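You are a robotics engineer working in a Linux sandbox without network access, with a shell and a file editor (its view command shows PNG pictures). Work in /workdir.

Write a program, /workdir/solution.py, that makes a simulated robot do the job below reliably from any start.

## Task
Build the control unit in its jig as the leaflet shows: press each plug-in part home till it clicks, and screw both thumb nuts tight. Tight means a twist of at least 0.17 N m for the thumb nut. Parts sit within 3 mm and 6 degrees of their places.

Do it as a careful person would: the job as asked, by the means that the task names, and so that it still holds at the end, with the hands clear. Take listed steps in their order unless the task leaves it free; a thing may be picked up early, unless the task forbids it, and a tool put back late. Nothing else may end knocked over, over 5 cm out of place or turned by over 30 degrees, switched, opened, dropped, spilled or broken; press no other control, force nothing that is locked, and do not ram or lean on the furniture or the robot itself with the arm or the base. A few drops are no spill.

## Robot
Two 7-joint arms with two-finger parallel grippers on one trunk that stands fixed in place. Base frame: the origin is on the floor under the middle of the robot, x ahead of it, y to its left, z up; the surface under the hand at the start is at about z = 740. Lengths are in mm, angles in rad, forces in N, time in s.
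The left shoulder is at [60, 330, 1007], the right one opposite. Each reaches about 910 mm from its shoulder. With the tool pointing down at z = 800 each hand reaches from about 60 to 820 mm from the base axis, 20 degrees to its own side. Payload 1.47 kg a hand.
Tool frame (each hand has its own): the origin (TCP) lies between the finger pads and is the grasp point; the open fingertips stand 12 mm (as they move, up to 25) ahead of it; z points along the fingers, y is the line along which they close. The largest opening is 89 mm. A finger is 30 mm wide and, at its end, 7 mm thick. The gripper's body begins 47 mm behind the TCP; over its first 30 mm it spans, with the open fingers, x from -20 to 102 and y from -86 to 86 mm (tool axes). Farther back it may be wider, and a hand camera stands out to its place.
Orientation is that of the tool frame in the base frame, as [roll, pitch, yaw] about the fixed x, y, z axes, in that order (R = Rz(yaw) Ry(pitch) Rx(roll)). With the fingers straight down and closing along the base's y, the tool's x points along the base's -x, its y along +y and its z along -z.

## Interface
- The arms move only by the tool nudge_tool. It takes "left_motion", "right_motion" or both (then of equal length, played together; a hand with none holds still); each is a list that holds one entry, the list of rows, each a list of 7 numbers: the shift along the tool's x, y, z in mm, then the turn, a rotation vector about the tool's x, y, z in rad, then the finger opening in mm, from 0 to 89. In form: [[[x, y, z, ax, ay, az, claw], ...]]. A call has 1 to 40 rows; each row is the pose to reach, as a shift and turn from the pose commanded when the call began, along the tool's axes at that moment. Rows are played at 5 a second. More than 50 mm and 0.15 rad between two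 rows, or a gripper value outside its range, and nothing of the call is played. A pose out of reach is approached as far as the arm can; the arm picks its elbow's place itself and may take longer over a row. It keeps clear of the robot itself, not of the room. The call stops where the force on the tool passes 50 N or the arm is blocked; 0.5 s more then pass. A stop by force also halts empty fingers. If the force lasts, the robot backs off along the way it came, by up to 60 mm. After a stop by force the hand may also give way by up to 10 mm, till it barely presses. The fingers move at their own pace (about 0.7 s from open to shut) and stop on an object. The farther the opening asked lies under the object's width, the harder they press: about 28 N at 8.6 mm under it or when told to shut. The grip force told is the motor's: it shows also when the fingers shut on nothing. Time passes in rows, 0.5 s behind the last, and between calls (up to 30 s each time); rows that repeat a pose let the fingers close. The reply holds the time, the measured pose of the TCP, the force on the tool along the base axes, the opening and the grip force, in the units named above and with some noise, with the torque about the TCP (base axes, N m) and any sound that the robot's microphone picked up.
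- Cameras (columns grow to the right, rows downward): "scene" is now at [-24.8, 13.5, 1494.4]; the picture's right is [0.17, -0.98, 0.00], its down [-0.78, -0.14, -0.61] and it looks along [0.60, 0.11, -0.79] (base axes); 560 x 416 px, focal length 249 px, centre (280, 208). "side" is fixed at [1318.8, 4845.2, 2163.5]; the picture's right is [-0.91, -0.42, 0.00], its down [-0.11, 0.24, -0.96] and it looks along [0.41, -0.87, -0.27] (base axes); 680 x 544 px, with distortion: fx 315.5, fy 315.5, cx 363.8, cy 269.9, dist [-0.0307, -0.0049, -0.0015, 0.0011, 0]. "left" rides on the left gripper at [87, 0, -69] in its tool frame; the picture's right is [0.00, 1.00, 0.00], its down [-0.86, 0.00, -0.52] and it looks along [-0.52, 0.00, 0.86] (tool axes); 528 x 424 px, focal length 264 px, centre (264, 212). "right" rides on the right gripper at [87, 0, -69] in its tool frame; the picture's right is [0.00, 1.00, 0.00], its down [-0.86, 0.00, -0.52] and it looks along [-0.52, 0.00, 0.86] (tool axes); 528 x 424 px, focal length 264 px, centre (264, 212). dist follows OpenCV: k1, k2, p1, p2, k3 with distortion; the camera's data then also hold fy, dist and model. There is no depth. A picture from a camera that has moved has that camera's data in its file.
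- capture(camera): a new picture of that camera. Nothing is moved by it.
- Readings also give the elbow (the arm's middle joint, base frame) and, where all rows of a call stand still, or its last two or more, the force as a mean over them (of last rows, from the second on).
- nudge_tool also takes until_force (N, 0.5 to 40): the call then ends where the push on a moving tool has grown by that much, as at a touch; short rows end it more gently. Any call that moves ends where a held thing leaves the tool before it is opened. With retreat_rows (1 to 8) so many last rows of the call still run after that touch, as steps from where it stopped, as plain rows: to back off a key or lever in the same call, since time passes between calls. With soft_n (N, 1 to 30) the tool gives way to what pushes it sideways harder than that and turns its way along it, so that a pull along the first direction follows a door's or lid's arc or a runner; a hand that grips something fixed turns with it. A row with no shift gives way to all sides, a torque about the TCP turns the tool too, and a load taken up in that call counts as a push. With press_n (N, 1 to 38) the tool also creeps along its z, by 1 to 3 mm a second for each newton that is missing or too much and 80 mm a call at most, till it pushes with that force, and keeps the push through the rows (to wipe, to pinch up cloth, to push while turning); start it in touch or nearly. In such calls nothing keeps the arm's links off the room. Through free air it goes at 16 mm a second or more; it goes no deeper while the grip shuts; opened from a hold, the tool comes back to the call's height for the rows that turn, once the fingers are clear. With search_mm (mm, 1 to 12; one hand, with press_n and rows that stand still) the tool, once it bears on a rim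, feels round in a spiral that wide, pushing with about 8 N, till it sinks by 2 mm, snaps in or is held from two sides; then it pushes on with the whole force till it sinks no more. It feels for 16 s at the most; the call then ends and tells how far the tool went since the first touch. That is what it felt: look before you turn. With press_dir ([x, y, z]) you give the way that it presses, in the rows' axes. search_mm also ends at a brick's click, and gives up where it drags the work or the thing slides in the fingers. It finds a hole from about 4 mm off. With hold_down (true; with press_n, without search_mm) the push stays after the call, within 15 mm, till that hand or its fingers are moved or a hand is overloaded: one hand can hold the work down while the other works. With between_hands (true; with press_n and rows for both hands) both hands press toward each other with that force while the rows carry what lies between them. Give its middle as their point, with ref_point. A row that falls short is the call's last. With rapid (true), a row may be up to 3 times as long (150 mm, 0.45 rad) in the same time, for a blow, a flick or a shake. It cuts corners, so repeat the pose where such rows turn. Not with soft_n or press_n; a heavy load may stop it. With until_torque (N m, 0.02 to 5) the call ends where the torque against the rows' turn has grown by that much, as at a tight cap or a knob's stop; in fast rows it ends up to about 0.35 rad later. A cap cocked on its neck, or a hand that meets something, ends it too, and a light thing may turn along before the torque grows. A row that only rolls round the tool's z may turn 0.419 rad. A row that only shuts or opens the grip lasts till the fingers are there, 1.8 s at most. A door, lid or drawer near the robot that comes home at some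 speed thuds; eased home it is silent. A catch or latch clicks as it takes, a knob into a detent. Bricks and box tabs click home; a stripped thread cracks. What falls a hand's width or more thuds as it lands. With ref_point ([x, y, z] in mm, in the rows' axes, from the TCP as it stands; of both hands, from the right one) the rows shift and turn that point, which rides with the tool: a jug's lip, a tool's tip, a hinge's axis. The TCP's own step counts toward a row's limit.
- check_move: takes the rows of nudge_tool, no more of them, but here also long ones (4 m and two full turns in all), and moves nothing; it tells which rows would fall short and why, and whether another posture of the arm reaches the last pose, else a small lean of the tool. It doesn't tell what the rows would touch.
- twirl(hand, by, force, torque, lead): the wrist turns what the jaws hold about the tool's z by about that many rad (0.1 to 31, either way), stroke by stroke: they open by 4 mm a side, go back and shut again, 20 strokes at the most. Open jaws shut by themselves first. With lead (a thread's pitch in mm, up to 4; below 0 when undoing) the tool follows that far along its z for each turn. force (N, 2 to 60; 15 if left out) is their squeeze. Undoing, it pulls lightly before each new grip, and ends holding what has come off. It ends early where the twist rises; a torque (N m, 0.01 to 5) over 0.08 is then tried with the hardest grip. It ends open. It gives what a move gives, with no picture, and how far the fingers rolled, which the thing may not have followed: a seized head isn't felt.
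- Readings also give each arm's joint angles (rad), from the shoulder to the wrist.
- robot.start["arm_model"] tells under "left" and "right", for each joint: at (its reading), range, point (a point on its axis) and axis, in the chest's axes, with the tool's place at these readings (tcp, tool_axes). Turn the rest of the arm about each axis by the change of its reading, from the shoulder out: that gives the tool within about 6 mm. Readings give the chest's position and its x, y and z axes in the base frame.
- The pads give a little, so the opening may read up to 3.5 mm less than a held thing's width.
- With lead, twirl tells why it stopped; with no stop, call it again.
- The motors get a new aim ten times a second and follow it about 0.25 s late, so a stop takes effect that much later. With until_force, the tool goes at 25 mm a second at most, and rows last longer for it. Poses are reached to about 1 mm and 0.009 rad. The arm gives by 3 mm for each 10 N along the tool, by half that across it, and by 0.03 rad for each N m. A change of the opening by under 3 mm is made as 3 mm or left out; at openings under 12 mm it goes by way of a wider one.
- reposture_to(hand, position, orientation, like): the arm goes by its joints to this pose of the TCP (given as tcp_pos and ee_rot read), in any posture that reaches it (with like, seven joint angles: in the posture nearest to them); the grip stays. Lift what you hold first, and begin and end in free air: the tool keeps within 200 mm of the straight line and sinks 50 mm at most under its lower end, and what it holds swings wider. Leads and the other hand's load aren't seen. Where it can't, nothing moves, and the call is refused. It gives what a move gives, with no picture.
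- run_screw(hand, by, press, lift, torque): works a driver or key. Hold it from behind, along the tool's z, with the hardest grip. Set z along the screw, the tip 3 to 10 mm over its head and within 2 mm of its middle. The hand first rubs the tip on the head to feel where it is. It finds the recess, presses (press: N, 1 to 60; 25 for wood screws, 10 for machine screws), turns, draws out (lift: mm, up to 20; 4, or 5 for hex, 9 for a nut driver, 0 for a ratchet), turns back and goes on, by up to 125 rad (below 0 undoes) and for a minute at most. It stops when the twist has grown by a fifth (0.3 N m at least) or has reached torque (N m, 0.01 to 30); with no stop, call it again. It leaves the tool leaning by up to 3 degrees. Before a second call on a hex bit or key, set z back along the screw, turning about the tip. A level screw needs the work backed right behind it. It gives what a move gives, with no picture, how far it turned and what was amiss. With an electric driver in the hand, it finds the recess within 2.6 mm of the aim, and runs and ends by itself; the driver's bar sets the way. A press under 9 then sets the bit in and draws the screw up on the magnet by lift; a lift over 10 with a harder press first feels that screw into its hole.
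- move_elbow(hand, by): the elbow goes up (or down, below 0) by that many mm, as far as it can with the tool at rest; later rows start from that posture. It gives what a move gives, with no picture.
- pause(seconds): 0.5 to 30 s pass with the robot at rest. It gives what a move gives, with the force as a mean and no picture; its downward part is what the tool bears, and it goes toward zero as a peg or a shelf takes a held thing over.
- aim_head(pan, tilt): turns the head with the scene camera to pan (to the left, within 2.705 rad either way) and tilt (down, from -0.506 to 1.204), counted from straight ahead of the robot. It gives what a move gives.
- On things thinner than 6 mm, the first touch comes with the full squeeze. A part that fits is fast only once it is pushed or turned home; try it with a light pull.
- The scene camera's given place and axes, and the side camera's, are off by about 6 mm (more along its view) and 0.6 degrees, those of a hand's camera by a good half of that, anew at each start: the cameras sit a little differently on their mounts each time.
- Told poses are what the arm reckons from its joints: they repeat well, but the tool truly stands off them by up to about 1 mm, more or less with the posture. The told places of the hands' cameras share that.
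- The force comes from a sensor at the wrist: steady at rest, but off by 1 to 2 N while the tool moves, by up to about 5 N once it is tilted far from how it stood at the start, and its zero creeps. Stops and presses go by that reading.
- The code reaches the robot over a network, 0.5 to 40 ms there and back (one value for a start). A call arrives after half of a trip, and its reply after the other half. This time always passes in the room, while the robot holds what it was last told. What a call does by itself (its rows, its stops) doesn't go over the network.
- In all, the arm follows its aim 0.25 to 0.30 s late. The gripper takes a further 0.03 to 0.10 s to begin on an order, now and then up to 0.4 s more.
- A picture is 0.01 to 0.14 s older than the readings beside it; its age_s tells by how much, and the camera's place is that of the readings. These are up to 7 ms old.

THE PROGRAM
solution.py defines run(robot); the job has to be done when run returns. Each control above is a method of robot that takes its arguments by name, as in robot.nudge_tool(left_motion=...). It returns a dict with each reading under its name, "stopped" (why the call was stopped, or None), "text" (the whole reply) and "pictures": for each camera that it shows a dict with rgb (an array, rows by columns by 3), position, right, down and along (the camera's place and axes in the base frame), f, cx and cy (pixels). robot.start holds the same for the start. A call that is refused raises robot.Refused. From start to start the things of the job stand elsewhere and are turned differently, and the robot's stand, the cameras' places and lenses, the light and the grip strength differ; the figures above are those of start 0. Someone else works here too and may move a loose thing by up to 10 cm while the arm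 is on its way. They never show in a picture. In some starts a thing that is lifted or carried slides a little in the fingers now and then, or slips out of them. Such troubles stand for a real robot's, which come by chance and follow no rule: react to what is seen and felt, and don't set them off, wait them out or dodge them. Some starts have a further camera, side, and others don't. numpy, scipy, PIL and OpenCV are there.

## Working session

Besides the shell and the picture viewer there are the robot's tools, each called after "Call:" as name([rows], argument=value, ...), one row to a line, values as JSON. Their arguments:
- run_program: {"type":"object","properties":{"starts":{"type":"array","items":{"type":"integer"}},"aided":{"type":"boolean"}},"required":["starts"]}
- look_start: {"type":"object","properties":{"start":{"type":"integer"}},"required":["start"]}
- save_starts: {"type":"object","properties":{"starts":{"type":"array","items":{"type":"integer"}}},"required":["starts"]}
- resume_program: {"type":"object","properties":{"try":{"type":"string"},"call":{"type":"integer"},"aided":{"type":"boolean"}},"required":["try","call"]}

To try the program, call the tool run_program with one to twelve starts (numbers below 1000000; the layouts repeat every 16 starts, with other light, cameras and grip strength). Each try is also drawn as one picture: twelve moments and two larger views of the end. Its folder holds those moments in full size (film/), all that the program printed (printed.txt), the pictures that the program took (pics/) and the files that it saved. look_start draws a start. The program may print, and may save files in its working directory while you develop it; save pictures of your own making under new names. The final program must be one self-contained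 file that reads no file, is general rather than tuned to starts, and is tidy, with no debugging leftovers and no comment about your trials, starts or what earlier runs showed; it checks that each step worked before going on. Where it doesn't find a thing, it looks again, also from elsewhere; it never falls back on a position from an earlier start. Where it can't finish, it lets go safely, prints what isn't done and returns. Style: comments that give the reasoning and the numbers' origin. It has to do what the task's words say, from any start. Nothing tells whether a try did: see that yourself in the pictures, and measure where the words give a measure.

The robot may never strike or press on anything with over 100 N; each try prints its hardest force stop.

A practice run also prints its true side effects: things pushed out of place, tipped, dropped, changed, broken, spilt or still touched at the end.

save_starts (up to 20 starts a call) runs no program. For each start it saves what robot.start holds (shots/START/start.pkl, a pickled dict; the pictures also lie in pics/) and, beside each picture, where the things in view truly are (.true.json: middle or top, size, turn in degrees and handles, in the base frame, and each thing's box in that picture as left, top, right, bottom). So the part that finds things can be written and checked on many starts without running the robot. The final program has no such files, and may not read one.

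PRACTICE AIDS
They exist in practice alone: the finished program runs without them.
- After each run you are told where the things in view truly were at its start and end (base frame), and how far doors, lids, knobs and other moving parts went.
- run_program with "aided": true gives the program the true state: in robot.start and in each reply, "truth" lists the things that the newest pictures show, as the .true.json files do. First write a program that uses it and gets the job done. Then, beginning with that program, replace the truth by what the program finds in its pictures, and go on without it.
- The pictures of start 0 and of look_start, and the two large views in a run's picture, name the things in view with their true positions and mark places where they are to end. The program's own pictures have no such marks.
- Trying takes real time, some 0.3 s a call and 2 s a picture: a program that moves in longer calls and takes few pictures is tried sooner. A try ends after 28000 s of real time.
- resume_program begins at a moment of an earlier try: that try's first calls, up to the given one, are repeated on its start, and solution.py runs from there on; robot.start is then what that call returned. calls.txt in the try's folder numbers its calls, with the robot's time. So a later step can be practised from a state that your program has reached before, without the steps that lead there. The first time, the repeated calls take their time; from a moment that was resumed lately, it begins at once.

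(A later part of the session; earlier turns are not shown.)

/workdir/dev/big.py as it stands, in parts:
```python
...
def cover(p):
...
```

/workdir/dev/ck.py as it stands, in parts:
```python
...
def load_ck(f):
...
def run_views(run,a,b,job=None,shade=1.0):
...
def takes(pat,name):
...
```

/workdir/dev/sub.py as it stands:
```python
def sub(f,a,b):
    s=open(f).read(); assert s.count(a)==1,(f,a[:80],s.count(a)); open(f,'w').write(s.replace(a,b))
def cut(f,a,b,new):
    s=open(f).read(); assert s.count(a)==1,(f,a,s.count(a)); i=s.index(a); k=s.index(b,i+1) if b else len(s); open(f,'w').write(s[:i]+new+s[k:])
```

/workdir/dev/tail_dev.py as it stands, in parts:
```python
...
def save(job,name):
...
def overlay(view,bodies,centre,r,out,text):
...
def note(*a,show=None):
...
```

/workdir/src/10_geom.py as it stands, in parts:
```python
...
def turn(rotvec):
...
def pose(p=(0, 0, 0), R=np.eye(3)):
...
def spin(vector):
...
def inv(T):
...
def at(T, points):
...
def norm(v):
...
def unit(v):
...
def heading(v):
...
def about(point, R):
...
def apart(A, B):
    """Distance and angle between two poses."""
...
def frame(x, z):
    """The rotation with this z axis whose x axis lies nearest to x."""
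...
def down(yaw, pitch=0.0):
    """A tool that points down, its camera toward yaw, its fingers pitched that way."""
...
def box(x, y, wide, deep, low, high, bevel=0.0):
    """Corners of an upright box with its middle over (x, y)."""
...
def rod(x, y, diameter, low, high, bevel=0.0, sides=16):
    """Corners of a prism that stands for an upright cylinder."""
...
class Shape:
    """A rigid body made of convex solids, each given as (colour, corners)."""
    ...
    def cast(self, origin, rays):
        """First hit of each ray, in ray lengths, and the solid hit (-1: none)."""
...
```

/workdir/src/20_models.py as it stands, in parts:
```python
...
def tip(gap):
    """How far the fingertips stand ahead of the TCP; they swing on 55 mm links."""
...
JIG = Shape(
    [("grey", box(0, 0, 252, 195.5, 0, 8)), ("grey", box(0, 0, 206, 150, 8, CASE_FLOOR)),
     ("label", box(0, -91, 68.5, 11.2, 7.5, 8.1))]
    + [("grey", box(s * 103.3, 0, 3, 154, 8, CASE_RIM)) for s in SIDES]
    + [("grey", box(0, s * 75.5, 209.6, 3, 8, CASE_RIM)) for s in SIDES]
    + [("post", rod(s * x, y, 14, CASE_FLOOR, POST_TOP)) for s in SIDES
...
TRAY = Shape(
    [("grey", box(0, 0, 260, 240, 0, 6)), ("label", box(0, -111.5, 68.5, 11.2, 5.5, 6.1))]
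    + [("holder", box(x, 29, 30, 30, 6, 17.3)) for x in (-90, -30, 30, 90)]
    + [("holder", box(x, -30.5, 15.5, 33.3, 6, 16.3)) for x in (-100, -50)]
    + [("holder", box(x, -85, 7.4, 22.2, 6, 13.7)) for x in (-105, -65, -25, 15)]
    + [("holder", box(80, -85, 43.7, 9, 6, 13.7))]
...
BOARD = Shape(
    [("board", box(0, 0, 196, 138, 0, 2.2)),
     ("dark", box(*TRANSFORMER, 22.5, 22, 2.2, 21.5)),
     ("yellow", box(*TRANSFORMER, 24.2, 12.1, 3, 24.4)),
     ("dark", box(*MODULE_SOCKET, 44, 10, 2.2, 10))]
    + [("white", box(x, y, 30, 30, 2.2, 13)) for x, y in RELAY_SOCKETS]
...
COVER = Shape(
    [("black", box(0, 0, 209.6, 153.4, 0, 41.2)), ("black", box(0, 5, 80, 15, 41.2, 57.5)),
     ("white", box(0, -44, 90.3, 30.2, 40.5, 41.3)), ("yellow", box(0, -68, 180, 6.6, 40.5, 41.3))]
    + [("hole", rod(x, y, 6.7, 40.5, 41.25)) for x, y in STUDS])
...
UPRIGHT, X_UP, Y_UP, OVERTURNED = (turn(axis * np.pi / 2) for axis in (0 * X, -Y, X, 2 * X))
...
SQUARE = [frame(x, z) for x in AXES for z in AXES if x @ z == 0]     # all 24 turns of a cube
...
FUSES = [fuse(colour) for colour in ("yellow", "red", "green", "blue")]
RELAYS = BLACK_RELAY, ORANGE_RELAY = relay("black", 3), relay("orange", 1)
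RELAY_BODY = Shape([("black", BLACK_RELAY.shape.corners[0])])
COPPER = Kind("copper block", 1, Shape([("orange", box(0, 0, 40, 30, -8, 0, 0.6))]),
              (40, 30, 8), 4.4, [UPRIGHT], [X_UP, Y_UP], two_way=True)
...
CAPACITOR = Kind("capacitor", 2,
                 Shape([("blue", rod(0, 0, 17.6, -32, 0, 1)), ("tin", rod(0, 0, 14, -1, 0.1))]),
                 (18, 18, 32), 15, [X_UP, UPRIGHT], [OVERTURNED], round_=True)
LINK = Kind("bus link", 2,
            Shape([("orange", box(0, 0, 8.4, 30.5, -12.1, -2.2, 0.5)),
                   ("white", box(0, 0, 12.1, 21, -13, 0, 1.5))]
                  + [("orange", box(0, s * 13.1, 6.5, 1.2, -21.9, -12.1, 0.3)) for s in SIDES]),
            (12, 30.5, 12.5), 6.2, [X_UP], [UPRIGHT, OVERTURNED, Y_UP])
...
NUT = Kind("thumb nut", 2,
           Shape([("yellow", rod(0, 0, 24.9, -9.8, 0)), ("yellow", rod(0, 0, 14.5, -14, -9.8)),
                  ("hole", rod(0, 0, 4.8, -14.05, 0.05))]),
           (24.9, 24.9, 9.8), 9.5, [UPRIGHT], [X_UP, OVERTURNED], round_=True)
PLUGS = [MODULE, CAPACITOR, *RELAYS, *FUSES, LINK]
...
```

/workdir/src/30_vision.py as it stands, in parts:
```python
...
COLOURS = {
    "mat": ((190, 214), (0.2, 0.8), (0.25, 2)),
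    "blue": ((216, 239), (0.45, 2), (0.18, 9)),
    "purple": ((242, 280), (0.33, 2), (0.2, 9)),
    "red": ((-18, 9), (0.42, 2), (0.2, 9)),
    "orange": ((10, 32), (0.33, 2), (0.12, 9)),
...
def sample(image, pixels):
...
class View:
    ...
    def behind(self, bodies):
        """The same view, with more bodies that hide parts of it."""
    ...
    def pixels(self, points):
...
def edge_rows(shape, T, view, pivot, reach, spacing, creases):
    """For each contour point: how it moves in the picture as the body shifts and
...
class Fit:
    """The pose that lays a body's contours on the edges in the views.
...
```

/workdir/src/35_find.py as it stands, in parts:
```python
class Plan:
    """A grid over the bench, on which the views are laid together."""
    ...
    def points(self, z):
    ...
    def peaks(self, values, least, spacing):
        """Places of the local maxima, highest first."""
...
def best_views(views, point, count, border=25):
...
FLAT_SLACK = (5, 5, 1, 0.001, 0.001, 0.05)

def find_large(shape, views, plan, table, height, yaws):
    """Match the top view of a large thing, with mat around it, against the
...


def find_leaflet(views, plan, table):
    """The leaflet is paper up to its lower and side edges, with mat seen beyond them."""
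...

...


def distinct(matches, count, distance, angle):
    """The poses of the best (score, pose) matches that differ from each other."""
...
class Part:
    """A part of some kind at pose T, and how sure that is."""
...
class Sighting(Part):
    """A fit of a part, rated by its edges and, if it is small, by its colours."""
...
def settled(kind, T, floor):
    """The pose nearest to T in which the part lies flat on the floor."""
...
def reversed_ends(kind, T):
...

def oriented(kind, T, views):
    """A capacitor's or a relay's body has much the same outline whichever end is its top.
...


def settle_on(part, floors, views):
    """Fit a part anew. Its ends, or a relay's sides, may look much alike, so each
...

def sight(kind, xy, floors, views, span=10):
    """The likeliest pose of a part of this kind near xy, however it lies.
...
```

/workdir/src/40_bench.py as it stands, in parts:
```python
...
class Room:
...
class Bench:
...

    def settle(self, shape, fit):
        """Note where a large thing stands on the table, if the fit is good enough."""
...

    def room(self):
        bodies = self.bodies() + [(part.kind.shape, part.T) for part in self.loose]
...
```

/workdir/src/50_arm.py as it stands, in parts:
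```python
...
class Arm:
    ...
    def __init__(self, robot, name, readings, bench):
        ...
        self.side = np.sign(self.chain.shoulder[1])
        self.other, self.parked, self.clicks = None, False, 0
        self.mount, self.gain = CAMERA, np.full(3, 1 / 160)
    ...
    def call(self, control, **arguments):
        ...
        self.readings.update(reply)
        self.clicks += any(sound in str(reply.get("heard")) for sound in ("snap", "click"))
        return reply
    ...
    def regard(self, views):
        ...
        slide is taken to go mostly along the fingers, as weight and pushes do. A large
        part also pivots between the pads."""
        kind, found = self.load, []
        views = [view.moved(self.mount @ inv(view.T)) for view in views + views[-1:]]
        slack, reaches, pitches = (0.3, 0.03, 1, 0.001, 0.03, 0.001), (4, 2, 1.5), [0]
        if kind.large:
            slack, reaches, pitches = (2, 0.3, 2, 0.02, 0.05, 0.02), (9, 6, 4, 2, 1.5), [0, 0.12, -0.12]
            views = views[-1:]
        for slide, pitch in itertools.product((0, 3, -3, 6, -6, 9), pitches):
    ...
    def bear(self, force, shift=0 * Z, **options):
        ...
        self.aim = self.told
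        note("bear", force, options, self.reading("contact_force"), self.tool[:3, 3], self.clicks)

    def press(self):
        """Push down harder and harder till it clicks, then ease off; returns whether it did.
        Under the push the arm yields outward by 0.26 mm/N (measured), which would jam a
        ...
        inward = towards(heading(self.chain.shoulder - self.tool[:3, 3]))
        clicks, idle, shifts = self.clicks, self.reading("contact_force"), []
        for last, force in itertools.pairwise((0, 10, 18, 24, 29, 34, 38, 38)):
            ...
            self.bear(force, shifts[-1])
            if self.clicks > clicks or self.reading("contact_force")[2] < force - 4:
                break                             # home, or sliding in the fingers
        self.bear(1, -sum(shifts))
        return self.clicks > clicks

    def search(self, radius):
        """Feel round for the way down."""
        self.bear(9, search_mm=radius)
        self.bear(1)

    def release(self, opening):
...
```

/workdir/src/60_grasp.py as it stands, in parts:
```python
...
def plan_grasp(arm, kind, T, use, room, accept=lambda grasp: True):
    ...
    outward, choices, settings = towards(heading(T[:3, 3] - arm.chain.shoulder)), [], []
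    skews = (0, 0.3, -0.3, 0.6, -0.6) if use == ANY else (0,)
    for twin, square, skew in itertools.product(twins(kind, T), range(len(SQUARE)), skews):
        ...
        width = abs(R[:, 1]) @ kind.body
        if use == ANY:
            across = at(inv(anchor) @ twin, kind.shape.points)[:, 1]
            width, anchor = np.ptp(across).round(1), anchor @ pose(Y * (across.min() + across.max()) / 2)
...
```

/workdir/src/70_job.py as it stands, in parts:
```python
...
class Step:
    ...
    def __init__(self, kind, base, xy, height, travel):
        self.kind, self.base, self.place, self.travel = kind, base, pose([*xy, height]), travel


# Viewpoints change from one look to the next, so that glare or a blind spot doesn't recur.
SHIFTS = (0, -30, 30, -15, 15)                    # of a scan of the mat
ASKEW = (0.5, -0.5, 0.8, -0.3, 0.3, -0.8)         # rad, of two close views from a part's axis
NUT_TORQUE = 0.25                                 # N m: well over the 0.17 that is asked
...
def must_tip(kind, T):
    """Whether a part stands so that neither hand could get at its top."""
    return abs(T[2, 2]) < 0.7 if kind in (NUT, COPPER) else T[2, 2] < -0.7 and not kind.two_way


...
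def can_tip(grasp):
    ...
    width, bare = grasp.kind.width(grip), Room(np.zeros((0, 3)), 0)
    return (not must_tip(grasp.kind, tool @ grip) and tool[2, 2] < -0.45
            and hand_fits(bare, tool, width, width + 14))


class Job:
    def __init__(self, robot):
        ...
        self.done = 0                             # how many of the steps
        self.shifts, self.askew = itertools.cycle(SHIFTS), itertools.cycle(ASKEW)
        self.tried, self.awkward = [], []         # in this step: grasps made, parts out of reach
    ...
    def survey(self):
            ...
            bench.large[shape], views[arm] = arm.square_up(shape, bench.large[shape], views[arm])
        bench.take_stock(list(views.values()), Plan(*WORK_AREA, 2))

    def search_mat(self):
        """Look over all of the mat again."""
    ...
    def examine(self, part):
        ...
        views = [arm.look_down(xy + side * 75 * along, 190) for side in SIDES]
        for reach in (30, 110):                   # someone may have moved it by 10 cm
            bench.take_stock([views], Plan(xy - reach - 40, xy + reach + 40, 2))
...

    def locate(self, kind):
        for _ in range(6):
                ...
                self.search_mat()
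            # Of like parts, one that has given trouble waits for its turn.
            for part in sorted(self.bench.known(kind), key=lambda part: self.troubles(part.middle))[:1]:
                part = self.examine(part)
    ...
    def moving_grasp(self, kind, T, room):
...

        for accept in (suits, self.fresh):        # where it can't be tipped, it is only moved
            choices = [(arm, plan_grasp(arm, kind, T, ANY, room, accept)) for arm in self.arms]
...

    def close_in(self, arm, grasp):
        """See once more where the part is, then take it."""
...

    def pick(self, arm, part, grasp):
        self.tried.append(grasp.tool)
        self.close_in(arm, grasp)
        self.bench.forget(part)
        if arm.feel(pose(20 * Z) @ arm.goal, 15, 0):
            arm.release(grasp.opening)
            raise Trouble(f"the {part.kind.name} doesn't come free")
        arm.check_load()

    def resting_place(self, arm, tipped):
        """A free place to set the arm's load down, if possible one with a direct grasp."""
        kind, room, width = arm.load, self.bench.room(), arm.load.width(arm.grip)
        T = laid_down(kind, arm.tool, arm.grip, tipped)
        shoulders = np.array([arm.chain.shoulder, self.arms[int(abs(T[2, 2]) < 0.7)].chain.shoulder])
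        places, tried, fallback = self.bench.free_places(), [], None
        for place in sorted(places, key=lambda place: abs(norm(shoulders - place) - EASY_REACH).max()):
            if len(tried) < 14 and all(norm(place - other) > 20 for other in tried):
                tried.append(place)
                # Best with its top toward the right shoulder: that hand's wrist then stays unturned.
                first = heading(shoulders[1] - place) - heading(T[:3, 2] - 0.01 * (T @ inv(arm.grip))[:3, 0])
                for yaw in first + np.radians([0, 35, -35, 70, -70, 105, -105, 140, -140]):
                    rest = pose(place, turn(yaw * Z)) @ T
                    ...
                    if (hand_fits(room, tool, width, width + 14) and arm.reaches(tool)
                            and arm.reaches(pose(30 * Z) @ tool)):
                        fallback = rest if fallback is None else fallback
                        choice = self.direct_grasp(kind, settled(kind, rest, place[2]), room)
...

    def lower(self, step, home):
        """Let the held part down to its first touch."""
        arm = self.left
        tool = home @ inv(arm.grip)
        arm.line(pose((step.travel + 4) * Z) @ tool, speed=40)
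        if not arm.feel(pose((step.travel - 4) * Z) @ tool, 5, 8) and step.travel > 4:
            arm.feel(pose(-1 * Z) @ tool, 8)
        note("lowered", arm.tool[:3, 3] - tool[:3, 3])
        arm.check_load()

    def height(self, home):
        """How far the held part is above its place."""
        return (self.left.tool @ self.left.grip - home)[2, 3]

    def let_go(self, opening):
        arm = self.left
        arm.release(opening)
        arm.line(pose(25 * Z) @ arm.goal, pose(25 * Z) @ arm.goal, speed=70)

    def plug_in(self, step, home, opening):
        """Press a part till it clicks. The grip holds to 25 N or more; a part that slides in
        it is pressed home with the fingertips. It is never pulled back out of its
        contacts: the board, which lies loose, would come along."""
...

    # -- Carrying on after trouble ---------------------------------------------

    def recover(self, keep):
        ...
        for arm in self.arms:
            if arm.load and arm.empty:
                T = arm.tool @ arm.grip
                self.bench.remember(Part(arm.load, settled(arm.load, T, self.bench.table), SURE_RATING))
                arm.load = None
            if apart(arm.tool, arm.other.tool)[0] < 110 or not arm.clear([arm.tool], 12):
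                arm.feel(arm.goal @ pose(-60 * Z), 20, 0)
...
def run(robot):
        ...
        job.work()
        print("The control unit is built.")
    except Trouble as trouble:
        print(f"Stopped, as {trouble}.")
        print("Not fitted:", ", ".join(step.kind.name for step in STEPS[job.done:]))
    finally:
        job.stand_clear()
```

View /workdir/v/m.png

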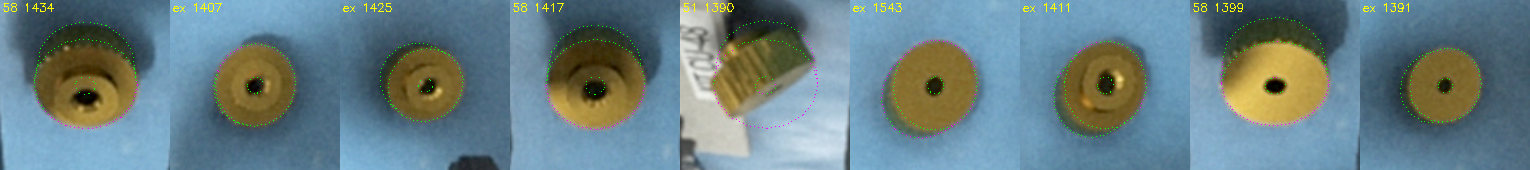

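```bash
cd /workdir && cat > /tmp/a.py <<'E'
import sys; sys.path.insert(0,'/workdir/dev')
from ck import *
def rough(T,view):
    facing = unit(view.T[:3, 3] - T[:3, 3]) @ T[:3, 2]
    z = 0 if facing > 0 else -NUT.height
    rings = sample(view.rgb, view.pixels(np.array([at(T, rod(0, 0, size, z, z)) for size in (9,11.5,14,16.5,19)])))[...,0]
    return round(abs(facing),2), round(np.median(abs(np.diff(rings,2,0)).max(0))/rings.mean(),3)
R=[]
def test(s,n,T,views):
    f=Sighting(NUT,T,views,reaches=(8,5,3,2,1.5)); g=Sighting(NUT,reversed_ends(NUT,f.T),views,reaches=(8,5,3,2,1.5))
    p=np.array([[rough(P,v)[1] for v in views] for P in (f.T,g.T)])
    R.append((-p.min(),(p*100).round().astype(int).tolist(),[float(rough(f.T,v)[0]) for v in views],s,n,overlay(views[0],[(NUT.shape,f.T)],f.T[:3,3],40,170,True,text=f'{s} {n}')))
for s,n,k,c,T,views in takes('01[78]_start*','nut'):
    if T[2,2]>0.3: T=T@about(-7*Z,OVERTURNED)
    test(s,n,T,views)
for a,b,xy in ((1407,1409,(793,286)),(1411,1413,(793,286)),(1425,1430,(504,376)),(1391,1393,(763,237)),(1543,1545,(504,376))):
    V=run_views('018_start58',a,b); p=sight(NUT,np.array(xy),np.array([740.,740]),V)
    test('ex',a,p.T if p.T[2,2]>0 else reversed_ends(NUT,p.T),V)
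R.sort(key=lambda r:r[0]); print(*[' '.join(map(str,r[1:-1])) for r in R[:16]],sep='\n')
E
python /tmp/a.py
```

```text
[[22, 33], [23, 30]] [0.98, 0.81] 58 1434
[[14, 26], [14, 15]] [0.99, 0.86] 58 1417
[[29, 13], [10, 13]] [0.85, 0.99] ex 1407
[[12, 8], [11, 9]] [0.95, 0.74] 51 1390
[[23, 19], [8, 12]] [0.93, 0.91] ex 1425
[[6, 7], [7, 14]] [0.89, 0.62] 51 1403
[[6, 10], [15, 23]] [0.72, 0.61] 57 1042
[[6, 5], [6, 9]] [0.96, 0.76] 57 997
[[6, 4], [9, 17]] [0.64, 0.69] 57 1028
[[4, 23], [7, 16]] [0.96, 0.87] ex 1411
[[3, 4], [4, 5]] [0.97, 0.78] 57 1081
[[6, 3], [5, 9]] [0.96, 0.75] 58 1633
[[3, 4], [4, 4]] [0.99, 0.84] 61 1135
[[4, 2], [3, 4]] [1.0, 0.88] 58 1532
[[3, 5], [2, 5]] [0.98, 0.81] 58 1591
[[9, 2], [8, 11]] [0.96, 0.75] 58 1675
```

```bash
cd /workdir && python - <<'E'
import sys; sys.path.insert(0,'dev')
from sub import *
M,F,B,A,G,J=('src/%s.py'%n for n in ('20_models','35_find','40_bench','50_arm','60_grasp','70_job'))
sub(M,'RELAYS = BLACK_RELAY','''FUSE_BODY = Shape([(None, box(0, 0, 6, 20, -13.2, 0))])
FUSE_LEGS = Shape([("tin", corners) for corners in FUSES[0].shape.corners[2:]])
RELAYS = BLACK_RELAY''')
cut(F,'def oriented(','def settle_on','''def leg_votes(T, view):
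    """How clearly the legs' outline shows, for a fuse at pose T. Seen edge on, they say nothing."""
    _, offsets, weights = edge_rows(FUSE_LEGS, T, view.behind([(FUSE_BODY, T)]), T[:3, 3], 2, 1, False)
    facing = abs(unit(view.T[:3, 3] - T[:3, 3]) @ T[:3, 0])
    return max(facing - 0.3, 0) * weights @ np.exp(-(offsets / 1.2) ** 2) / (len(weights) + 5)


def collar_votes(T, view):
    """How well a nut's face suits the pose T. Outward from the bore its top is even to a
    twentieth of its brightness; across the collar underneath, that jumps by a fifth."""
    facing = unit(view.T[:3, 3] - T[:3, 3]) @ T[:3, 2]
    z = 0 if facing > 0 else -NUT.height
    rings = np.array([at(T, rod(0, 0, size, z, z)) for size in np.linspace(9, 19, 5)])
    red = sample(view.rgb, view.pixels(rings))[..., 0]
    jump = np.median(abs(np.diff(red, 2, 0)).max(0)) / (red.mean() + 1e-3)
    return np.sign(facing) * max(abs(facing) - 0.7, 0) * (0.1 - jump)


def oriented(kind, T, views):
    """Most parts' bodies have much the same outline whichever end is the top. Of those
    poses, the one that the part's details speak for; in doubt, T itself."""
    cues = {CAPACITOR: (disc_votes, 0.02), NUT: (collar_votes, 0.005),
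            **dict.fromkeys(RELAYS, (blade_votes, 0.3)), **dict.fromkeys(FUSES, (leg_votes, 0.06))}
    if kind not in cues:
        return T
    votes, doubt = cues[kind]
    turns = [R for R in SQUARE if R[2, 2] < 0.5] if kind in RELAYS else [OVERTURNED]
    poses = [T] + [T @ about(-Z * kind.body[2] / 2, R) for R in turns]
    return max(poses, key=lambda other: sum(votes(other, view) for view in views) + doubt * (other is T))


''')
sub(J,'''    return abs(T[2, 2]) < 0.7 if kind in (NUT, COPPER) else T[2, 2] < -0.7 and not kind.two_way
''','''    upright = abs(T[2, 2]) if kind.two_way else T[2, 2]
    return upright < (0.7 if kind in (NUT, COPPER) else -0.7)      # those two are too flat to hand over
''')
sub(J,'''    return (not must_tip(grasp.kind, tool @ grip) and tool[2, 2] < -0.45
            and hand_fits(bare, tool, width, width + 14))
''','''    better = not must_tip(grasp.kind, tool @ grip) or (tool @ grip - grasp.T)[2, 2] > 0.5
    return better and tool[2, 2] < -0.45 and hand_fits(bare, tool, width, width + 14)
''')
sub(G,'''        if use == ANY:
            across''','''        if use == ANY and not kind.large:
            across''')
sub(G,'if use == ANY else (0,)','if use == ANY and not kind.large else (0,)')
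sub(A,'''(4, 2, 1.5), [0]
        if kind.large:''','''(4, 2, 1.5), [0]
        if kind is NUT:
            pitches = [0, 0.3, -0.3]
        if kind.large:''')
sub(A,'''A large
        part also pivots between the pads.''','''A nut or
        a large part also pivots between the pads.''')
sub(A,'''        """Feel round for the way down."""
        self.bear(9, search_mm=radius)
        self.bear(1)
''','''        """Feel round for the way down; returns how far the load sank."""
        height = self.tool[2, 3]
        self.bear(9, search_mm=radius)
        self.check_load()
        self.bear(1)
        return height - self.tool[2, 3]
''')
# large things
cut(F,'def find_large(','def find_leaflet','''def match_large(shape, views, plan, floor, yaws):
    """Match the top view of a large thing, with mat around it, against the plan.
    Returns the best few poses, level on this floor."""
    half = int(shape.radius / plan.cell) + 5
    grid = Plan([-half * plan.cell] * 2, [(half + 0.5) * plan.cell] * 2, plan.cell).points(0)
    colours = sorted(set(shape.colours) & set(COLOURS))
    height = 41 if shape is COVER else 8          # of most of what shows from above
    maps = {colour: np.pad(plan.colour(views, floor + height, colour), half)
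            for colour in colours + ["mat"]}
    matches = []
    for yaw in yaws:
        solid = shape.cast(1e5 * Z, grid.reshape(-1, 3) @ turn(yaw * Z) - 1e5 * Z)[1]
        labels = np.array(shape.colours + ["air"])[solid].reshape(grid.shape[:2])
        body = (labels != "air").astype(np.uint8)
        labels[cv2.dilate(body, np.ones((9, 9))) > body] = "mat"
        score = sum(cv2.matchTemplate(maps[c], (labels == c).astype(np.float32), cv2.TM_CCORR)
                    / np.sqrt((labels == c).sum() + 1) for c in maps)
        matches += [(score[tuple(np.round((xy - plan.xy[0, 0]) / plan.cell).astype(int))],
                     pose([*xy, floor], turn(yaw * Z)))
                    for xy in plan.peaks(score, score.max() * 0.7, 100)[:2]]
    return distinct(matches, 4, 40, 0.5)


def fit_large(shape, poses, views, slack=FLAT_SLACK, reaches=(9, 6, 4, 2, 1.5)):
    """The best of the fits from these poses; None if no view shows any of them."""
    tries = [(T, best_views(views, at(T, shape.middle), 5)) for T in poses]
    fits = [Fit(shape, T, chosen, slack, reaches, 6, True) for T, chosen in tries if chosen]
    return max(fits, key=lambda fit: fit.support, default=None)


def find_large(shape, views, plan, table):
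    """The jig and the tray stand on the table and face the robot. The board and the cover
    lie any way, and after a fall also aslant on other things."""
    yaws = np.radians(range(-120, -59, 6) if shape in (JIG, TRAY) else range(0, 360, 6))
    flat = fit_large(shape, match_large(shape, views, plan, table, yaws), views)
    if not flat or shape in (JIG, TRAY):
        return flat
    poses = [flat.T]
    if flat.support < 0.35:                       # true fits have 0.4 and more
        poses += [T for rise in (15, 40, 65) for T in match_large(shape, views, plan, table + rise, yaws)[:2]]
        poses += [T @ spin(0.22 * axis) for T in poses for axis in (X, Y, -X, -Y)]
    leaning = fit_large(shape, poses, views, (9, 9, 9, 0.1, 0.1, 0.1), (20, 14, 9, 9, 6, 4, 2, 1.5))
    return leaning if leaning and leaning.support > flat.support + 0.08 else flat


''')
cut(B,'    def settle(','    def room(','''    def settle(self, shape, fit, least=0.13):
        """Note where a large thing is, if the fit is good enough. Heights are seen less
        well than places, so one that seems to stand on the table is put exactly on it."""
        note("settle", fit and fit.support, fit and fit.T[:3, 3], fit and fit.T[2, :2])
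        if not fit or fit.support < least:
            return False
        flat = pose([*fit.T[:2, 3], self.table], turn(heading(fit.T[:3, 0]) * Z))
        self.large[shape] = fit.T if np.greater(apart(flat, fit.T), (8, 0.015)).any() else flat
        return True

    def seek(self, shape, views, area):
        return self.settle(shape, find_large(shape, views, Plan(*area, 4), self.table))

    def follow_tray(self, xy, views):
        """The tray lies loose and may have crept, and its holders leave the fingers
        little room: so it is fitted in the same views as a part on it or beside it."""
        T = self.large[TRAY]
        if (abs(at(inv(T), [*xy, self.table])) < TRAY.high + 30).all():
            self.settle(TRAY, Fit(TRAY, T, views, FLAT_SLACK, (12, 8, 5, 3, 2, 1.5), 4, True), 0.22)

''')
sub(J,'''        for reach in (30, 110): ''','''        bench.follow_tray(xy, views)
        for reach in (30, 110): ''')
sub(J,'''            # Of like parts, one that has given trouble waits for its turn.
            for part in sorted(self.bench.known(kind), key=lambda part: self.troubles(part.middle))[:1]:''',
'''            # Of like parts, one that lies in the place comes first, one that has given trouble last.
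            for part in sorted(self.bench.known(kind), key=lambda part: (
                    norm(self.off_place(part.T)[:2, 3]) > 30, self.troubles(part.middle)))[:1]:''')
sub(J,'''    def locate(self, kind):''','''    def off_place(self, T):
        """A pose as seen from the place of the present step."""
        step = STEPS[self.done]
        return inv(self.bench.large[step.base] @ step.place) @ T

    def in_place(self, T):
        """Whether a part stands squarely in this step's place, though it may not be home."""
        step, off = STEPS[self.done], self.off_place(T)
        square = 1 if step.kind.round else off[0, 0] if step.kind.large else abs(off[0, 0])
        return norm(off[:2, 3]) < 4.5 and off[2, 3] < step.travel - 1 and min(off[2, 2], square) > 0.995

    def locate(self, kind):''')
cut(J,'        for accept in (suits, self.fresh):','    def close_in','''        # The hand that is to take it next can surely set it down within its own reach.
        handicaps = (0, 2.5) if kind in (NUT, COPPER) or abs(T[2, 2]) > 0.7 else (1, 0)
        for accept in (suits, self.fresh):        # where it can't be tipped, it is only moved
            grasps = [plan_grasp(arm, kind, T, ANY, room, accept) for arm in self.arms]
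            if any(grasps):
                best = np.argmin(np.add([grasp.cost if grasp else np.inf for grasp in grasps], handicaps))
                return self.arms[best], grasps[best]
        return None

''')
cut(J,'    def pick(','    def resting_place','''    def pick(self, arm, part, grasp):
        """Take a part and lift it. One that sits in its place already, in its contacts or on
        its thread, stays there: it only has to be driven home."""
        self.tried.append(grasp.tool)
        self.close_in(arm, grasp)
        self.bench.forget(part)
        start, seated = arm.goal, grasp.use == TOP and self.in_place(arm.tool @ arm.grip)
        if seated and part.kind in PLUGS and len(self.tried) < 5:
            return
        stuck = arm.feel(pose(20 * Z) @ start, 10, 20 * seated)
        arm.check_load()
        if stuck:
            arm.line(start, speed=20)
            if not seated:
                arm.release(grasp.opening)
                self.bench.remember(part)
                raise Trouble(f"the {part.kind.name} doesn't come free")

''')
sub(J,'''        places, tried, fallback = self.bench.free_places(), [], None
''','''        places = self.stores if kind.large else self.bench.free_places()
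        tried, fallback = [], None
''')
sub(J,'''                            and arm.reaches(pose(30 * Z) @ tool)):''','''                            and arm.reaches(pose(30 * Z) @ tool)
                            and room.clearance(kind.shape, pose(2 * Z) @ rest, 2) > 1):''')
sub(J,'''                for yaw in first + np.radians([0, 35, -35, 70, -70, 105, -105, 140, -140]):''',
'''                for yaw in first + np.radians(sorted(range(-150, 180, 30), key=abs)):''')
sub(J,'''        bench.take_stock(list(views.values()), Plan(*WORK_AREA, 2))
''','''        bench.take_stock(list(views.values()), Plan(*WORK_AREA, 2))
        self.stores = [bench.large[shape][:3, 3] for shape in (BOARD, COVER)]
''')
sub(J,'''        self.shifts, self.askew =''','''        self.stores = []                          # where the large parts lay: there is room for them
        self.shifts, self.askew =''')
cut(J,'    def plug_in(','    # -- Carrying on','''    def touch_top(self, step, home):
        """Set the shut fingertips on the part; returns how far it stands above its place."""
        arm = self.left
        touch = pose(home[:3, 3] + tip(0) * Z, arm.goal)
        arm.line(pose((step.travel + 5) * Z) @ touch, speed=40, claw=0)
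        return arm.feel(pose(-3 * Z) @ touch, 5, 12) - 3

    def plug_in(self, step, home, opening):
        """Press a part till it clicks. The grip holds to 25 N or more; a part that slides in
        it is pressed home with the fingertips. It isn't pulled back out of its
        contacts: the board, which lies loose, would come along."""
        arm, kind = self.left, step.kind
        # Only a link slides freely nearly all the way; the others meet their contacts at once.
        if self.height(home) > step.travel - (3 if kind is LINK else 0.5) and arm.search(2) < 0.6:
            raise Trouble("it doesn't find its socket")
        if kind is not LINK and not arm.clicked and self.height(home) < 1:
            if kind is CAPACITOR:                 # it goes in freely when it is upside down
                arm.grip = reversed_ends(kind, arm.grip)
            raise Trouble("no contact took it")
        if not arm.clicked:
            arm.press()
        note("pressed", self.height(home), arm.clicked)
        self.let_go(opening)
        if not arm.clicked:
            if self.touch_top(step, home) > -2:
                arm.press()
            self.let_go(opening)
        return arm.clicked

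    def lay_in(self, step, home, opening):
        """Let a part down over the studs or into its nest."""
        if self.height(home) > 2:
            self.left.search(3)
            self.left.feel(pose(-(self.height(home) + 1) * Z) @ self.left.goal, 8)
            note("searched", (self.left.tool @ self.left.grip - home)[:3, 3])
            if self.height(home) > 2.5:
                raise Trouble("it doesn't go down into its place")
        self.let_go(opening)
        return True

    def twirl(self, tool, by):
        """Turn the nut from this pose of the tool. Returns whether the torque was met at once."""
        arm = self.left
        arm.line(pose(3 * Z) @ tool, tool, tool, speed=20)
        reply = arm.call("twirl", hand=arm.name, by=by, force=20, lead=np.copysign(NUT_PITCH, by),
                         torque=NUT_TORQUE * (1 if by > 0 else 1.5))
        arm.aim = arm.told
        note("twirled", (arm.tool - tool)[:3, 3], reply["fingers rolled"], reply["stopped"], reply.get("heard"))
        return "torque" in str(reply["stopped"]) and abs(reply["fingers rolled"]) < 1.5

    def screw_on(self, step, home, opening):
        """A nut slips 3 mm onto its stud and then takes about six turns. It is tight once
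        a fresh grip, too, meets the torque at once, and it is felt to be down on the cover."""
        arm = self.left
        if self.height(home) > step.travel - 2:
            arm.search(3)
            note("searched", (self.left.tool @ self.left.grip - home)[:3, 3])
            if self.height(home) > step.travel - 2:
                raise Trouble("it doesn't slip onto its stud")
        arm.release(opening + 5)
        # The wrist turns about the stud, with the fingertips 6 mm over the cover.
        tool = pose(home[:3, 3] + (tip(opening) + 6 - NUT.height) * Z, frame(arm.goal[:3, 0], -Z))
        for _ in range(6):
            tight = self.twirl(tool, 31)
            if tight or arm.gap < NUT.body[0] - 4:
                break
        self.let_go(opening + 7)
        height = self.touch_top(step, home)
        note("nut height", height)
        self.let_go(opening + 7)
        if tight and height > 2.8:                # cocked at the thread's start, 4.6 mm up
            arm.line(pose(25 * Z) @ tool)
            self.twirl(tool, -6)
            self.let_go(opening + 7)
        return tight and abs(height) <= 2.8

    def fit(self, step):
        """Put the held part in its place. A plug's click and a nut's torque show that it
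        is home; anything else has to be seen there once it is let go."""
        arm, kind, bench = self.left, step.kind, self.bench
        arm.clicked, held = False, arm.tool @ arm.grip
        if self.in_place(held):
            place, opening = step.place @ spin(np.pi * (self.off_place(held)[0, 0] < 0) * Z), arm.gap + 6
        else:
            place, opening = self.line_up(step)
            self.lower(step, bench.large[step.base] @ place)
        home = bench.large[step.base] @ place
        method = self.plug_in if kind in PLUGS else self.screw_on if kind is NUT else self.lay_in
        fast = method(step, home, opening)
        if method == self.lay_in:
            # It is down in its nest or on its studs, which hold it to 2 mm; seeing adds as much.
            views = [arm.look(HAND_SHADE)]
            seen = Sighting(kind, home, views, (2, 2, 0.02, 1e-4, 1e-4, 0.05), (9, 6, 4, 2, 1.5), True)
            note("after", kind.name, seen.rating, (seen.T - home)[:3, 3], show=(views, [(kind.shape, home)]))
            fast = seen.present and apart(seen.T, home)[0] < (2.8 if kind is COPPER else 4.5)
        if not fast:
            bench.remember(Part(kind, home))
            raise Trouble("it isn't home")
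        if kind.large:
            bench.large[kind.shape] = home
        else:
            bench.fitted.append((kind.shape, home))

''')
sub(A,'self.other, self.parked, self.clicks = None, False, 0','self.other, self.parked, self.clicked = None, False, False')
sub(A,'self.clicks += any(','self.clicked |= any(')
sub(A,'self.tool[:3, 3], self.clicks)','self.tool[:3, 3], self.clicked)')
sub(A,'then ease off; returns whether it did.','then ease off.')
sub(A,'clicks, idle, shifts = self.clicks, self.reading("contact_force"), []','idle, shifts = self.reading("contact_force"), []')
sub(A,'if self.clicks > clicks or self.reading','if self.clicked or self.reading')
sub(A,'''        return self.clicks > clicks
''','')
E
cat dev/build.sh dev/final.sh; dev/build.sh dev; grep -h "heard" runs/018_*/replies.txt | grep -o "^[0-9]* t=[0-9.]* [a-z_]*\|'heard': '[^']*'" | grep heard | sort | uniq -c; grep -h "heard" runs/01[78]_*/replies.txt | grep -E "snap|click" | grep -v press_n | cut -c1-200 | head
```

```text
#!/bin/bash
# usage: dev/build.sh [tail]
cd /workdir; cat src/*.py ${1:+dev/tail_$1.py} > solution.py; python -c "import solution"
python dev/names.py
#!/bin/bash
# final build: no note() lines
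cd /workdir; cat src/*.py | grep -v '^\s*note(' > solution.py; python -c "import solution"; grep -n 'note(' solution.py; awk 'length>110{print FILENAME": "FNR": "length}' solution.py; wc -l solution.py
    127 'heard': 'snap'
      8 'heard': 'thud'
```

```bash
cd /workdir && python - <<'E'
import sys; sys.path.insert(0,'dev')
from sub import *
M,F,B,A,G,J=('src/%s.py'%n for n in ('20_models','35_find','40_bench','50_arm','60_grasp','70_job'))
sub(J,'''pose([*xy, height]), travel
''','''pose([*xy, height]), travel
        self.laid = kind not in PLUGS + [NUT]
        # The height under which it has found its way in. A nut or a link slides a good way
        # freely, the other plugs meet their contacts at once, and the nest's rim is 3 mm high.
        self.entry = 2.4 if self.laid else travel - {NUT: 2, LINK: 3}.get(kind, 0.5)
''')
sub(A,'''        """Feel round for the way down; returns how far the load sank."""
        height = self.tool[2, 3]
''','''        """Feel round for the way down."""
''')
sub(A,'''        return height - self.tool[2, 3]
''','')
cut(J,'    def pick(','    def resting_place','''    def pick(self, arm, part, grasp):
        """Take a part and lift it. One that sits in its place already, maybe in its contacts
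        or on its thread, gets a few tries at being driven home from there."""
        self.tried.append(grasp.tool)
        self.close_in(arm, grasp)
        self.bench.forget(part)
        if grasp.use == TOP and self.in_place(arm.tool @ arm.grip) and self.troubles(part.middle) < 2:
            return
        start = arm.goal
        stuck = arm.feel(pose(20 * Z) @ start, 15, 0)
        arm.check_load()
        if stuck:
            arm.line(start, speed=20)
            arm.release(grasp.opening)
            self.bench.remember(part)
            raise Trouble(f"the {part.kind.name} doesn't come free")

''')
cut(J,'    def lower(','    def height','''    def lower(self, step, home):
        """Let the held part down as far as it goes freely, feeling for the way in if need be."""
        arm, kind = self.left, step.kind
        tool = home @ inv(arm.grip)
        arm.line(pose((step.travel + 4) * Z) @ tool, speed=40)
        if not arm.feel(pose((step.travel - 4) * Z) @ tool, 5, 8) and step.travel > 4:
            arm.feel(pose(-1 * Z) @ tool, 8)
        note("lowered", arm.tool[:3, 3] - tool[:3, 3])
        arm.check_load()
        if self.height(home) > step.entry:
            arm.search(2 if kind in PLUGS else 3)
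            if step.laid:
                arm.feel(pose(-(self.height(home) + 1) * Z) @ arm.goal, 8)
            note("searched", (self.left.tool @ self.left.grip - home)[:3, 3])
            if self.height(home) > step.entry:
                raise Trouble("it doesn't find its way in")
        if kind in PLUGS and kind is not LINK and not arm.clicked and self.height(home) < 1:
            if kind is CAPACITOR:                 # it goes in freely when it is upside down
                arm.grip = reversed_ends(kind, arm.grip)
            raise Trouble("no contact took it")

''')
cut(J,'''        arm, kind = self.left, step.kind
        # Only a link''','''        if not arm.clicked:
            arm.press()
        note''','''        arm = self.left
''')
cut(J,'    def lay_in(','    def twirl','''    def lay_in(self, step, home, opening):
        """Let go of a part and see that it stays. The nest holds to 1 mm, the studs to 2,
        and the picture may err by 2 more."""
        self.let_go(opening)
        views = [self.left.look(HAND_SHADE)]
        seen = Sighting(step.kind, home, views, (2, 2, 0.02, 1e-4, 1e-4, 0.05), (9, 6, 4, 2, 1.5), True)
        note("after", step.kind.name, seen.rating, (seen.T - home)[:3, 3], show=(views, [(step.kind.shape, home)]))
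        return seen.present and apart(seen.T, home)[0] < (3 if step.kind is COPPER else 4.5)

''')
cut(J,'''        if self.height(home) > step.travel - 2:
            arm.search(3)''','        arm.release(opening + 5)','')
cut(J,'    def fit(','            bench.remember(Part(kind, home))','''    def fit(self, step):
        """Put the held part in its place, and make sure that it is home."""
        arm, kind, bench = self.left, step.kind, self.bench
        arm.clicked, held = False, arm.tool @ arm.grip
        if self.in_place(held):
            place, opening = step.place, np.clip(arm.gap + 6, 13, 89)
        else:
            place, opening = self.line_up(step)
            self.lower(step, bench.large[step.base] @ place)
        home = bench.large[step.base] @ place
        finish = self.lay_in if step.laid else self.screw_on if kind is NUT else self.plug_in
        if not finish(step, home, opening):
''')
sub(J,'''        print("The control unit is built.")
    except Trouble as trouble:
        print(f"Stopped, as {trouble}.")''','''        print("The control unit is built.")
    except Exception as trouble:                  # whatever it is, the hands must end safe
        print(f"Stopped: {trouble}.")''')
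sub(J,'''    finally:
        job.stand_clear()''','''    job.stand_clear()''')
sub(J,'''            if arm.load and arm.empty:
                T = arm.tool @ arm.grip
                self.bench.remember(Part(arm.load, settled(arm.load, T, self.bench.table), SURE_RATING))
''','''            if arm.load and arm.empty:
                T = arm.tool @ arm.grip
                floor = self.bench.floors(T[:2, 3]).max()
                self.bench.remember(Part(arm.load, settled(arm.load, T, floor), SURE_RATING))
''')
E
dev/build.sh dev; cat > /tmp/a.py <<'E'
import sys; sys.path.insert(0,'/workdir/dev')
from ck import *
import lib; lib.note=lambda *a,**k:print(*a)
job=load_ck('018_start64/ck_*held17*'); b=job.bench
for r,sh in (((1003,1006),COVER),((976,980),COVER),((104,107),BOARD)):
    V=run_views('018_start64',*r,job); p=np.mean([v.T[:3,3] for v in V],0); t=time.time(); b.seek(sh,V,(p-260,p+260)); print(b.large[sh][:3,3],time.time()-t)
E
python /tmp/a.py; head -c 900 runs/018_start64/truth.txt | cut -c1-900; grep -o '"name": "[^"]*"' runs/018_start64/truth.txt | sort | uniq -c
```

```text
settle 0.524461019878316 [559.47 297.79 767.63] [0.01 0.01]
[559.47 297.79 767.63] 2.340644598007202
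settle 0.546371836636165 [748.09 615.42 741.96] [0. 0.]
[748.09 615.42 740.  ] 0.3762695789337158
settle 0.4998026762453123 [440.72 552.55 740.32] [-0.  0.]
[440.72 552.55 740.  ] 0.31888341903686523
5 [{"name": "copper block", "centre": [724.0, 120.0, 744.0], "size": [40.0, 30.0, 8.0], "yaw": -114.0, "tilt": 0, "foot_top_z": [740.0, 748.0]}, {"name": "power board", "centre": [527.0, 569.0, 752.0], "size": [196.0, 138.0, 24.0], "yaw": -99.0, "tilt": 0, "foot_top_z": [740.0, 764.0]}, {"name": "unit cover", "centre": [747.0, 615.0, 769.0], "size": [210.0, 154.0, 58.0], "yaw": -73.0, "tilt": 0, "foot_top_z": [740.0, 798.0]}, {"name": "white spacer", "centre": [453.0, -157.0, 746.0], "size": [14.0, 14.0, 42.0], "yaw": 174.0, "tilt": 90, "foot_top_z": [737.0, 756.0]}, {"name": "white spacer", "centre": [738.0, 170.0, 761.0], "size": [14.0, 14.0, 42.0], "yaw": 84.0, "tilt": 0, "foot_top_z": [740.0, 782.0]}, {"name": "black relay", "centre": [412.0, 326.0, 754.0], "size": [28.0, 28.0, 35.0], "yaw": 117.0, "tilt": 90, "foot_top_z": [740.0, 768.0]}, {"name": "orange relay", "centre": [703.0, 
    831 "name": "black relay"
    194 "name": "blue capacitor"
    277 "name": "blue fuse"
    554 "name": "bus link"
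    277 "name": "copper block"
    110 "name": "green fuse"
    277 "name": "logic module"
    277 "name": "orange relay"
    277 "name": "power board"
    277 "name": "red fuse"
    134 "name": "thumb nut"
    277 "name": "unit cover"
    554 "name": "white spacer"
    116 "name": "yellow fuse"
```

```bash
cd /workdir && cat > dev/s_drop.py <<'E'
def main(job,cfg):
    S=os.getcwd().split('start')[-1].split('_')[0]; rng=np.random.default_rng(int(S)); t0=time.time()
    class Dropped(Exception): pass
    if not job.bench.large:
        job.survey(); save(job,'survey')
    plan={'n':0}
    def drop(arm):
        b=job.bench; kind=arm.load; where=plan['where'][plan['n']%len(plan['where'])]
        for _ in range(300):
            if where=='tray': p=at(b.large[TRAY],[rng.uniform(-115,115),rng.uniform(-100,50),0])
            elif where=='jig': p=at(b.large[JIG],[rng.uniform(-95,95),rng.uniform(-65,65),0])
            elif where=='near': p=at(b.large[JIG],[rng.uniform(-190,40),rng.uniform(-90,30),0])
            R=down(heading(p-arm.chain.shoulder)+rng.uniform(-1,1)*(0.5 if kind.large else 1.5),0 if kind.large else rng.uniform(-.6,.6))
            if kind.large: R=turn(rng.uniform(-.4,.4)*Z)@b.large[JIG][:3,:3]@arm.grip[:3,:3].T
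            if kind is NUT: R=down(heading(p-arm.chain.shoulder),rng.uniform(.7,1.2))
            for h in range(40,260,8):
                T=pose(p+h*Z,R)
                if arm.clear([T],plan['h']): break
            if arm.reaches(T): break
        else: return
        arm.go(T); c=arm.claw; arm.play([arm.goal],arm.gap+12); arm.play([arm.goal],c); plan['n']-=1
        note('DROP',kind.name,where,p); raise Dropped()
    def pick(job,arm,part,grasp,old=Job.pick):
        old(job,arm,part,grasp)
        if plan['n']>0 and plan['mode']=='pick': drop(arm)
    def fit(job,step,old=Job.fit):
        if plan['n']>0: drop(job.left)
        save(job,f'held{job.done}'); old(job,step)
    Job.fit,Job.pick=fit,pick
    for i,n,mode,h,*where in cfg['drops'][S]:
        plan.update(n=n,mode=mode,where=where,h=h); job.done=i
        while True:
            if time.time()-t0>cfg.get('limit',4200): plan['n']=0
            if time.time()-t0>cfg.get('limit',4200)+500: return
            try: job.do(STEPS[i]); break
            except Dropped:
                job.recover(False); save(job,'drop')
            except Trouble as e:
                print('GAVE UP',e); save(job,'gaveup'); job.stand_clear(); break
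        job.done+=1; save(job,f'done{job.done}')
    job.stand_clear()
main(job,cfg)
E
python - <<'E'
import json
F=lambda n,mode,*w:[[i,n,mode,15,*w] for i in (9,10,11,12)]
B=[[1,0,'fit',0]]
d={'70':B+F(10,'pick','tray'),'71':B+F(10,'pick','tray'),
 '72':B+[[i,8,'pick',15,'tray'] for i in (2,13,3,5,15)],
 '73':B+F(8,'pick','jig'),
 '74':[[0,4,'fit',25,'jig']]+B+[[i,2,'fit',25,'jig'] for i in (2,3,5,6,9,10,13,15)],
 '75':[[1,5,'fit',30,'near'],[17,5,'fit',30,'near']],
 '77':[[0,0,'fit',0],[1,4,'fit',40,'near','jig'],[2,0,'fit',0],[5,0,'fit',0],[15,0,'fit',0],[16,0,'fit',0],[17,5,'fit',40,'near','jig']],
 '78':B+[[15,0,'fit',0],[16,0,'fit',0],[17,0,'fit',0],[18,5,'fit',25,'jig','near'],[19,5,'fit',25,'near','jig']],
 '79':B+[[15,2,'fit',20,'jig'],[16,2,'fit',20,'jig'],[17,1,'fit',20,'jig'],[18,4,'fit',25,'near'],[19,4,'fit',25,'near']],
 '76':B+F(0,'fit'),'67':B+F(0,'fit'),'92':B+[[12,0,'fit',0]]+F(8,'pick','tray')[:3]}
json.dump({'script':'s_drop.py','drops':d,'limit':3600},open('dev/cfg.json','w'))
E
dev/build.sh dev
```

```text
(no output)
```

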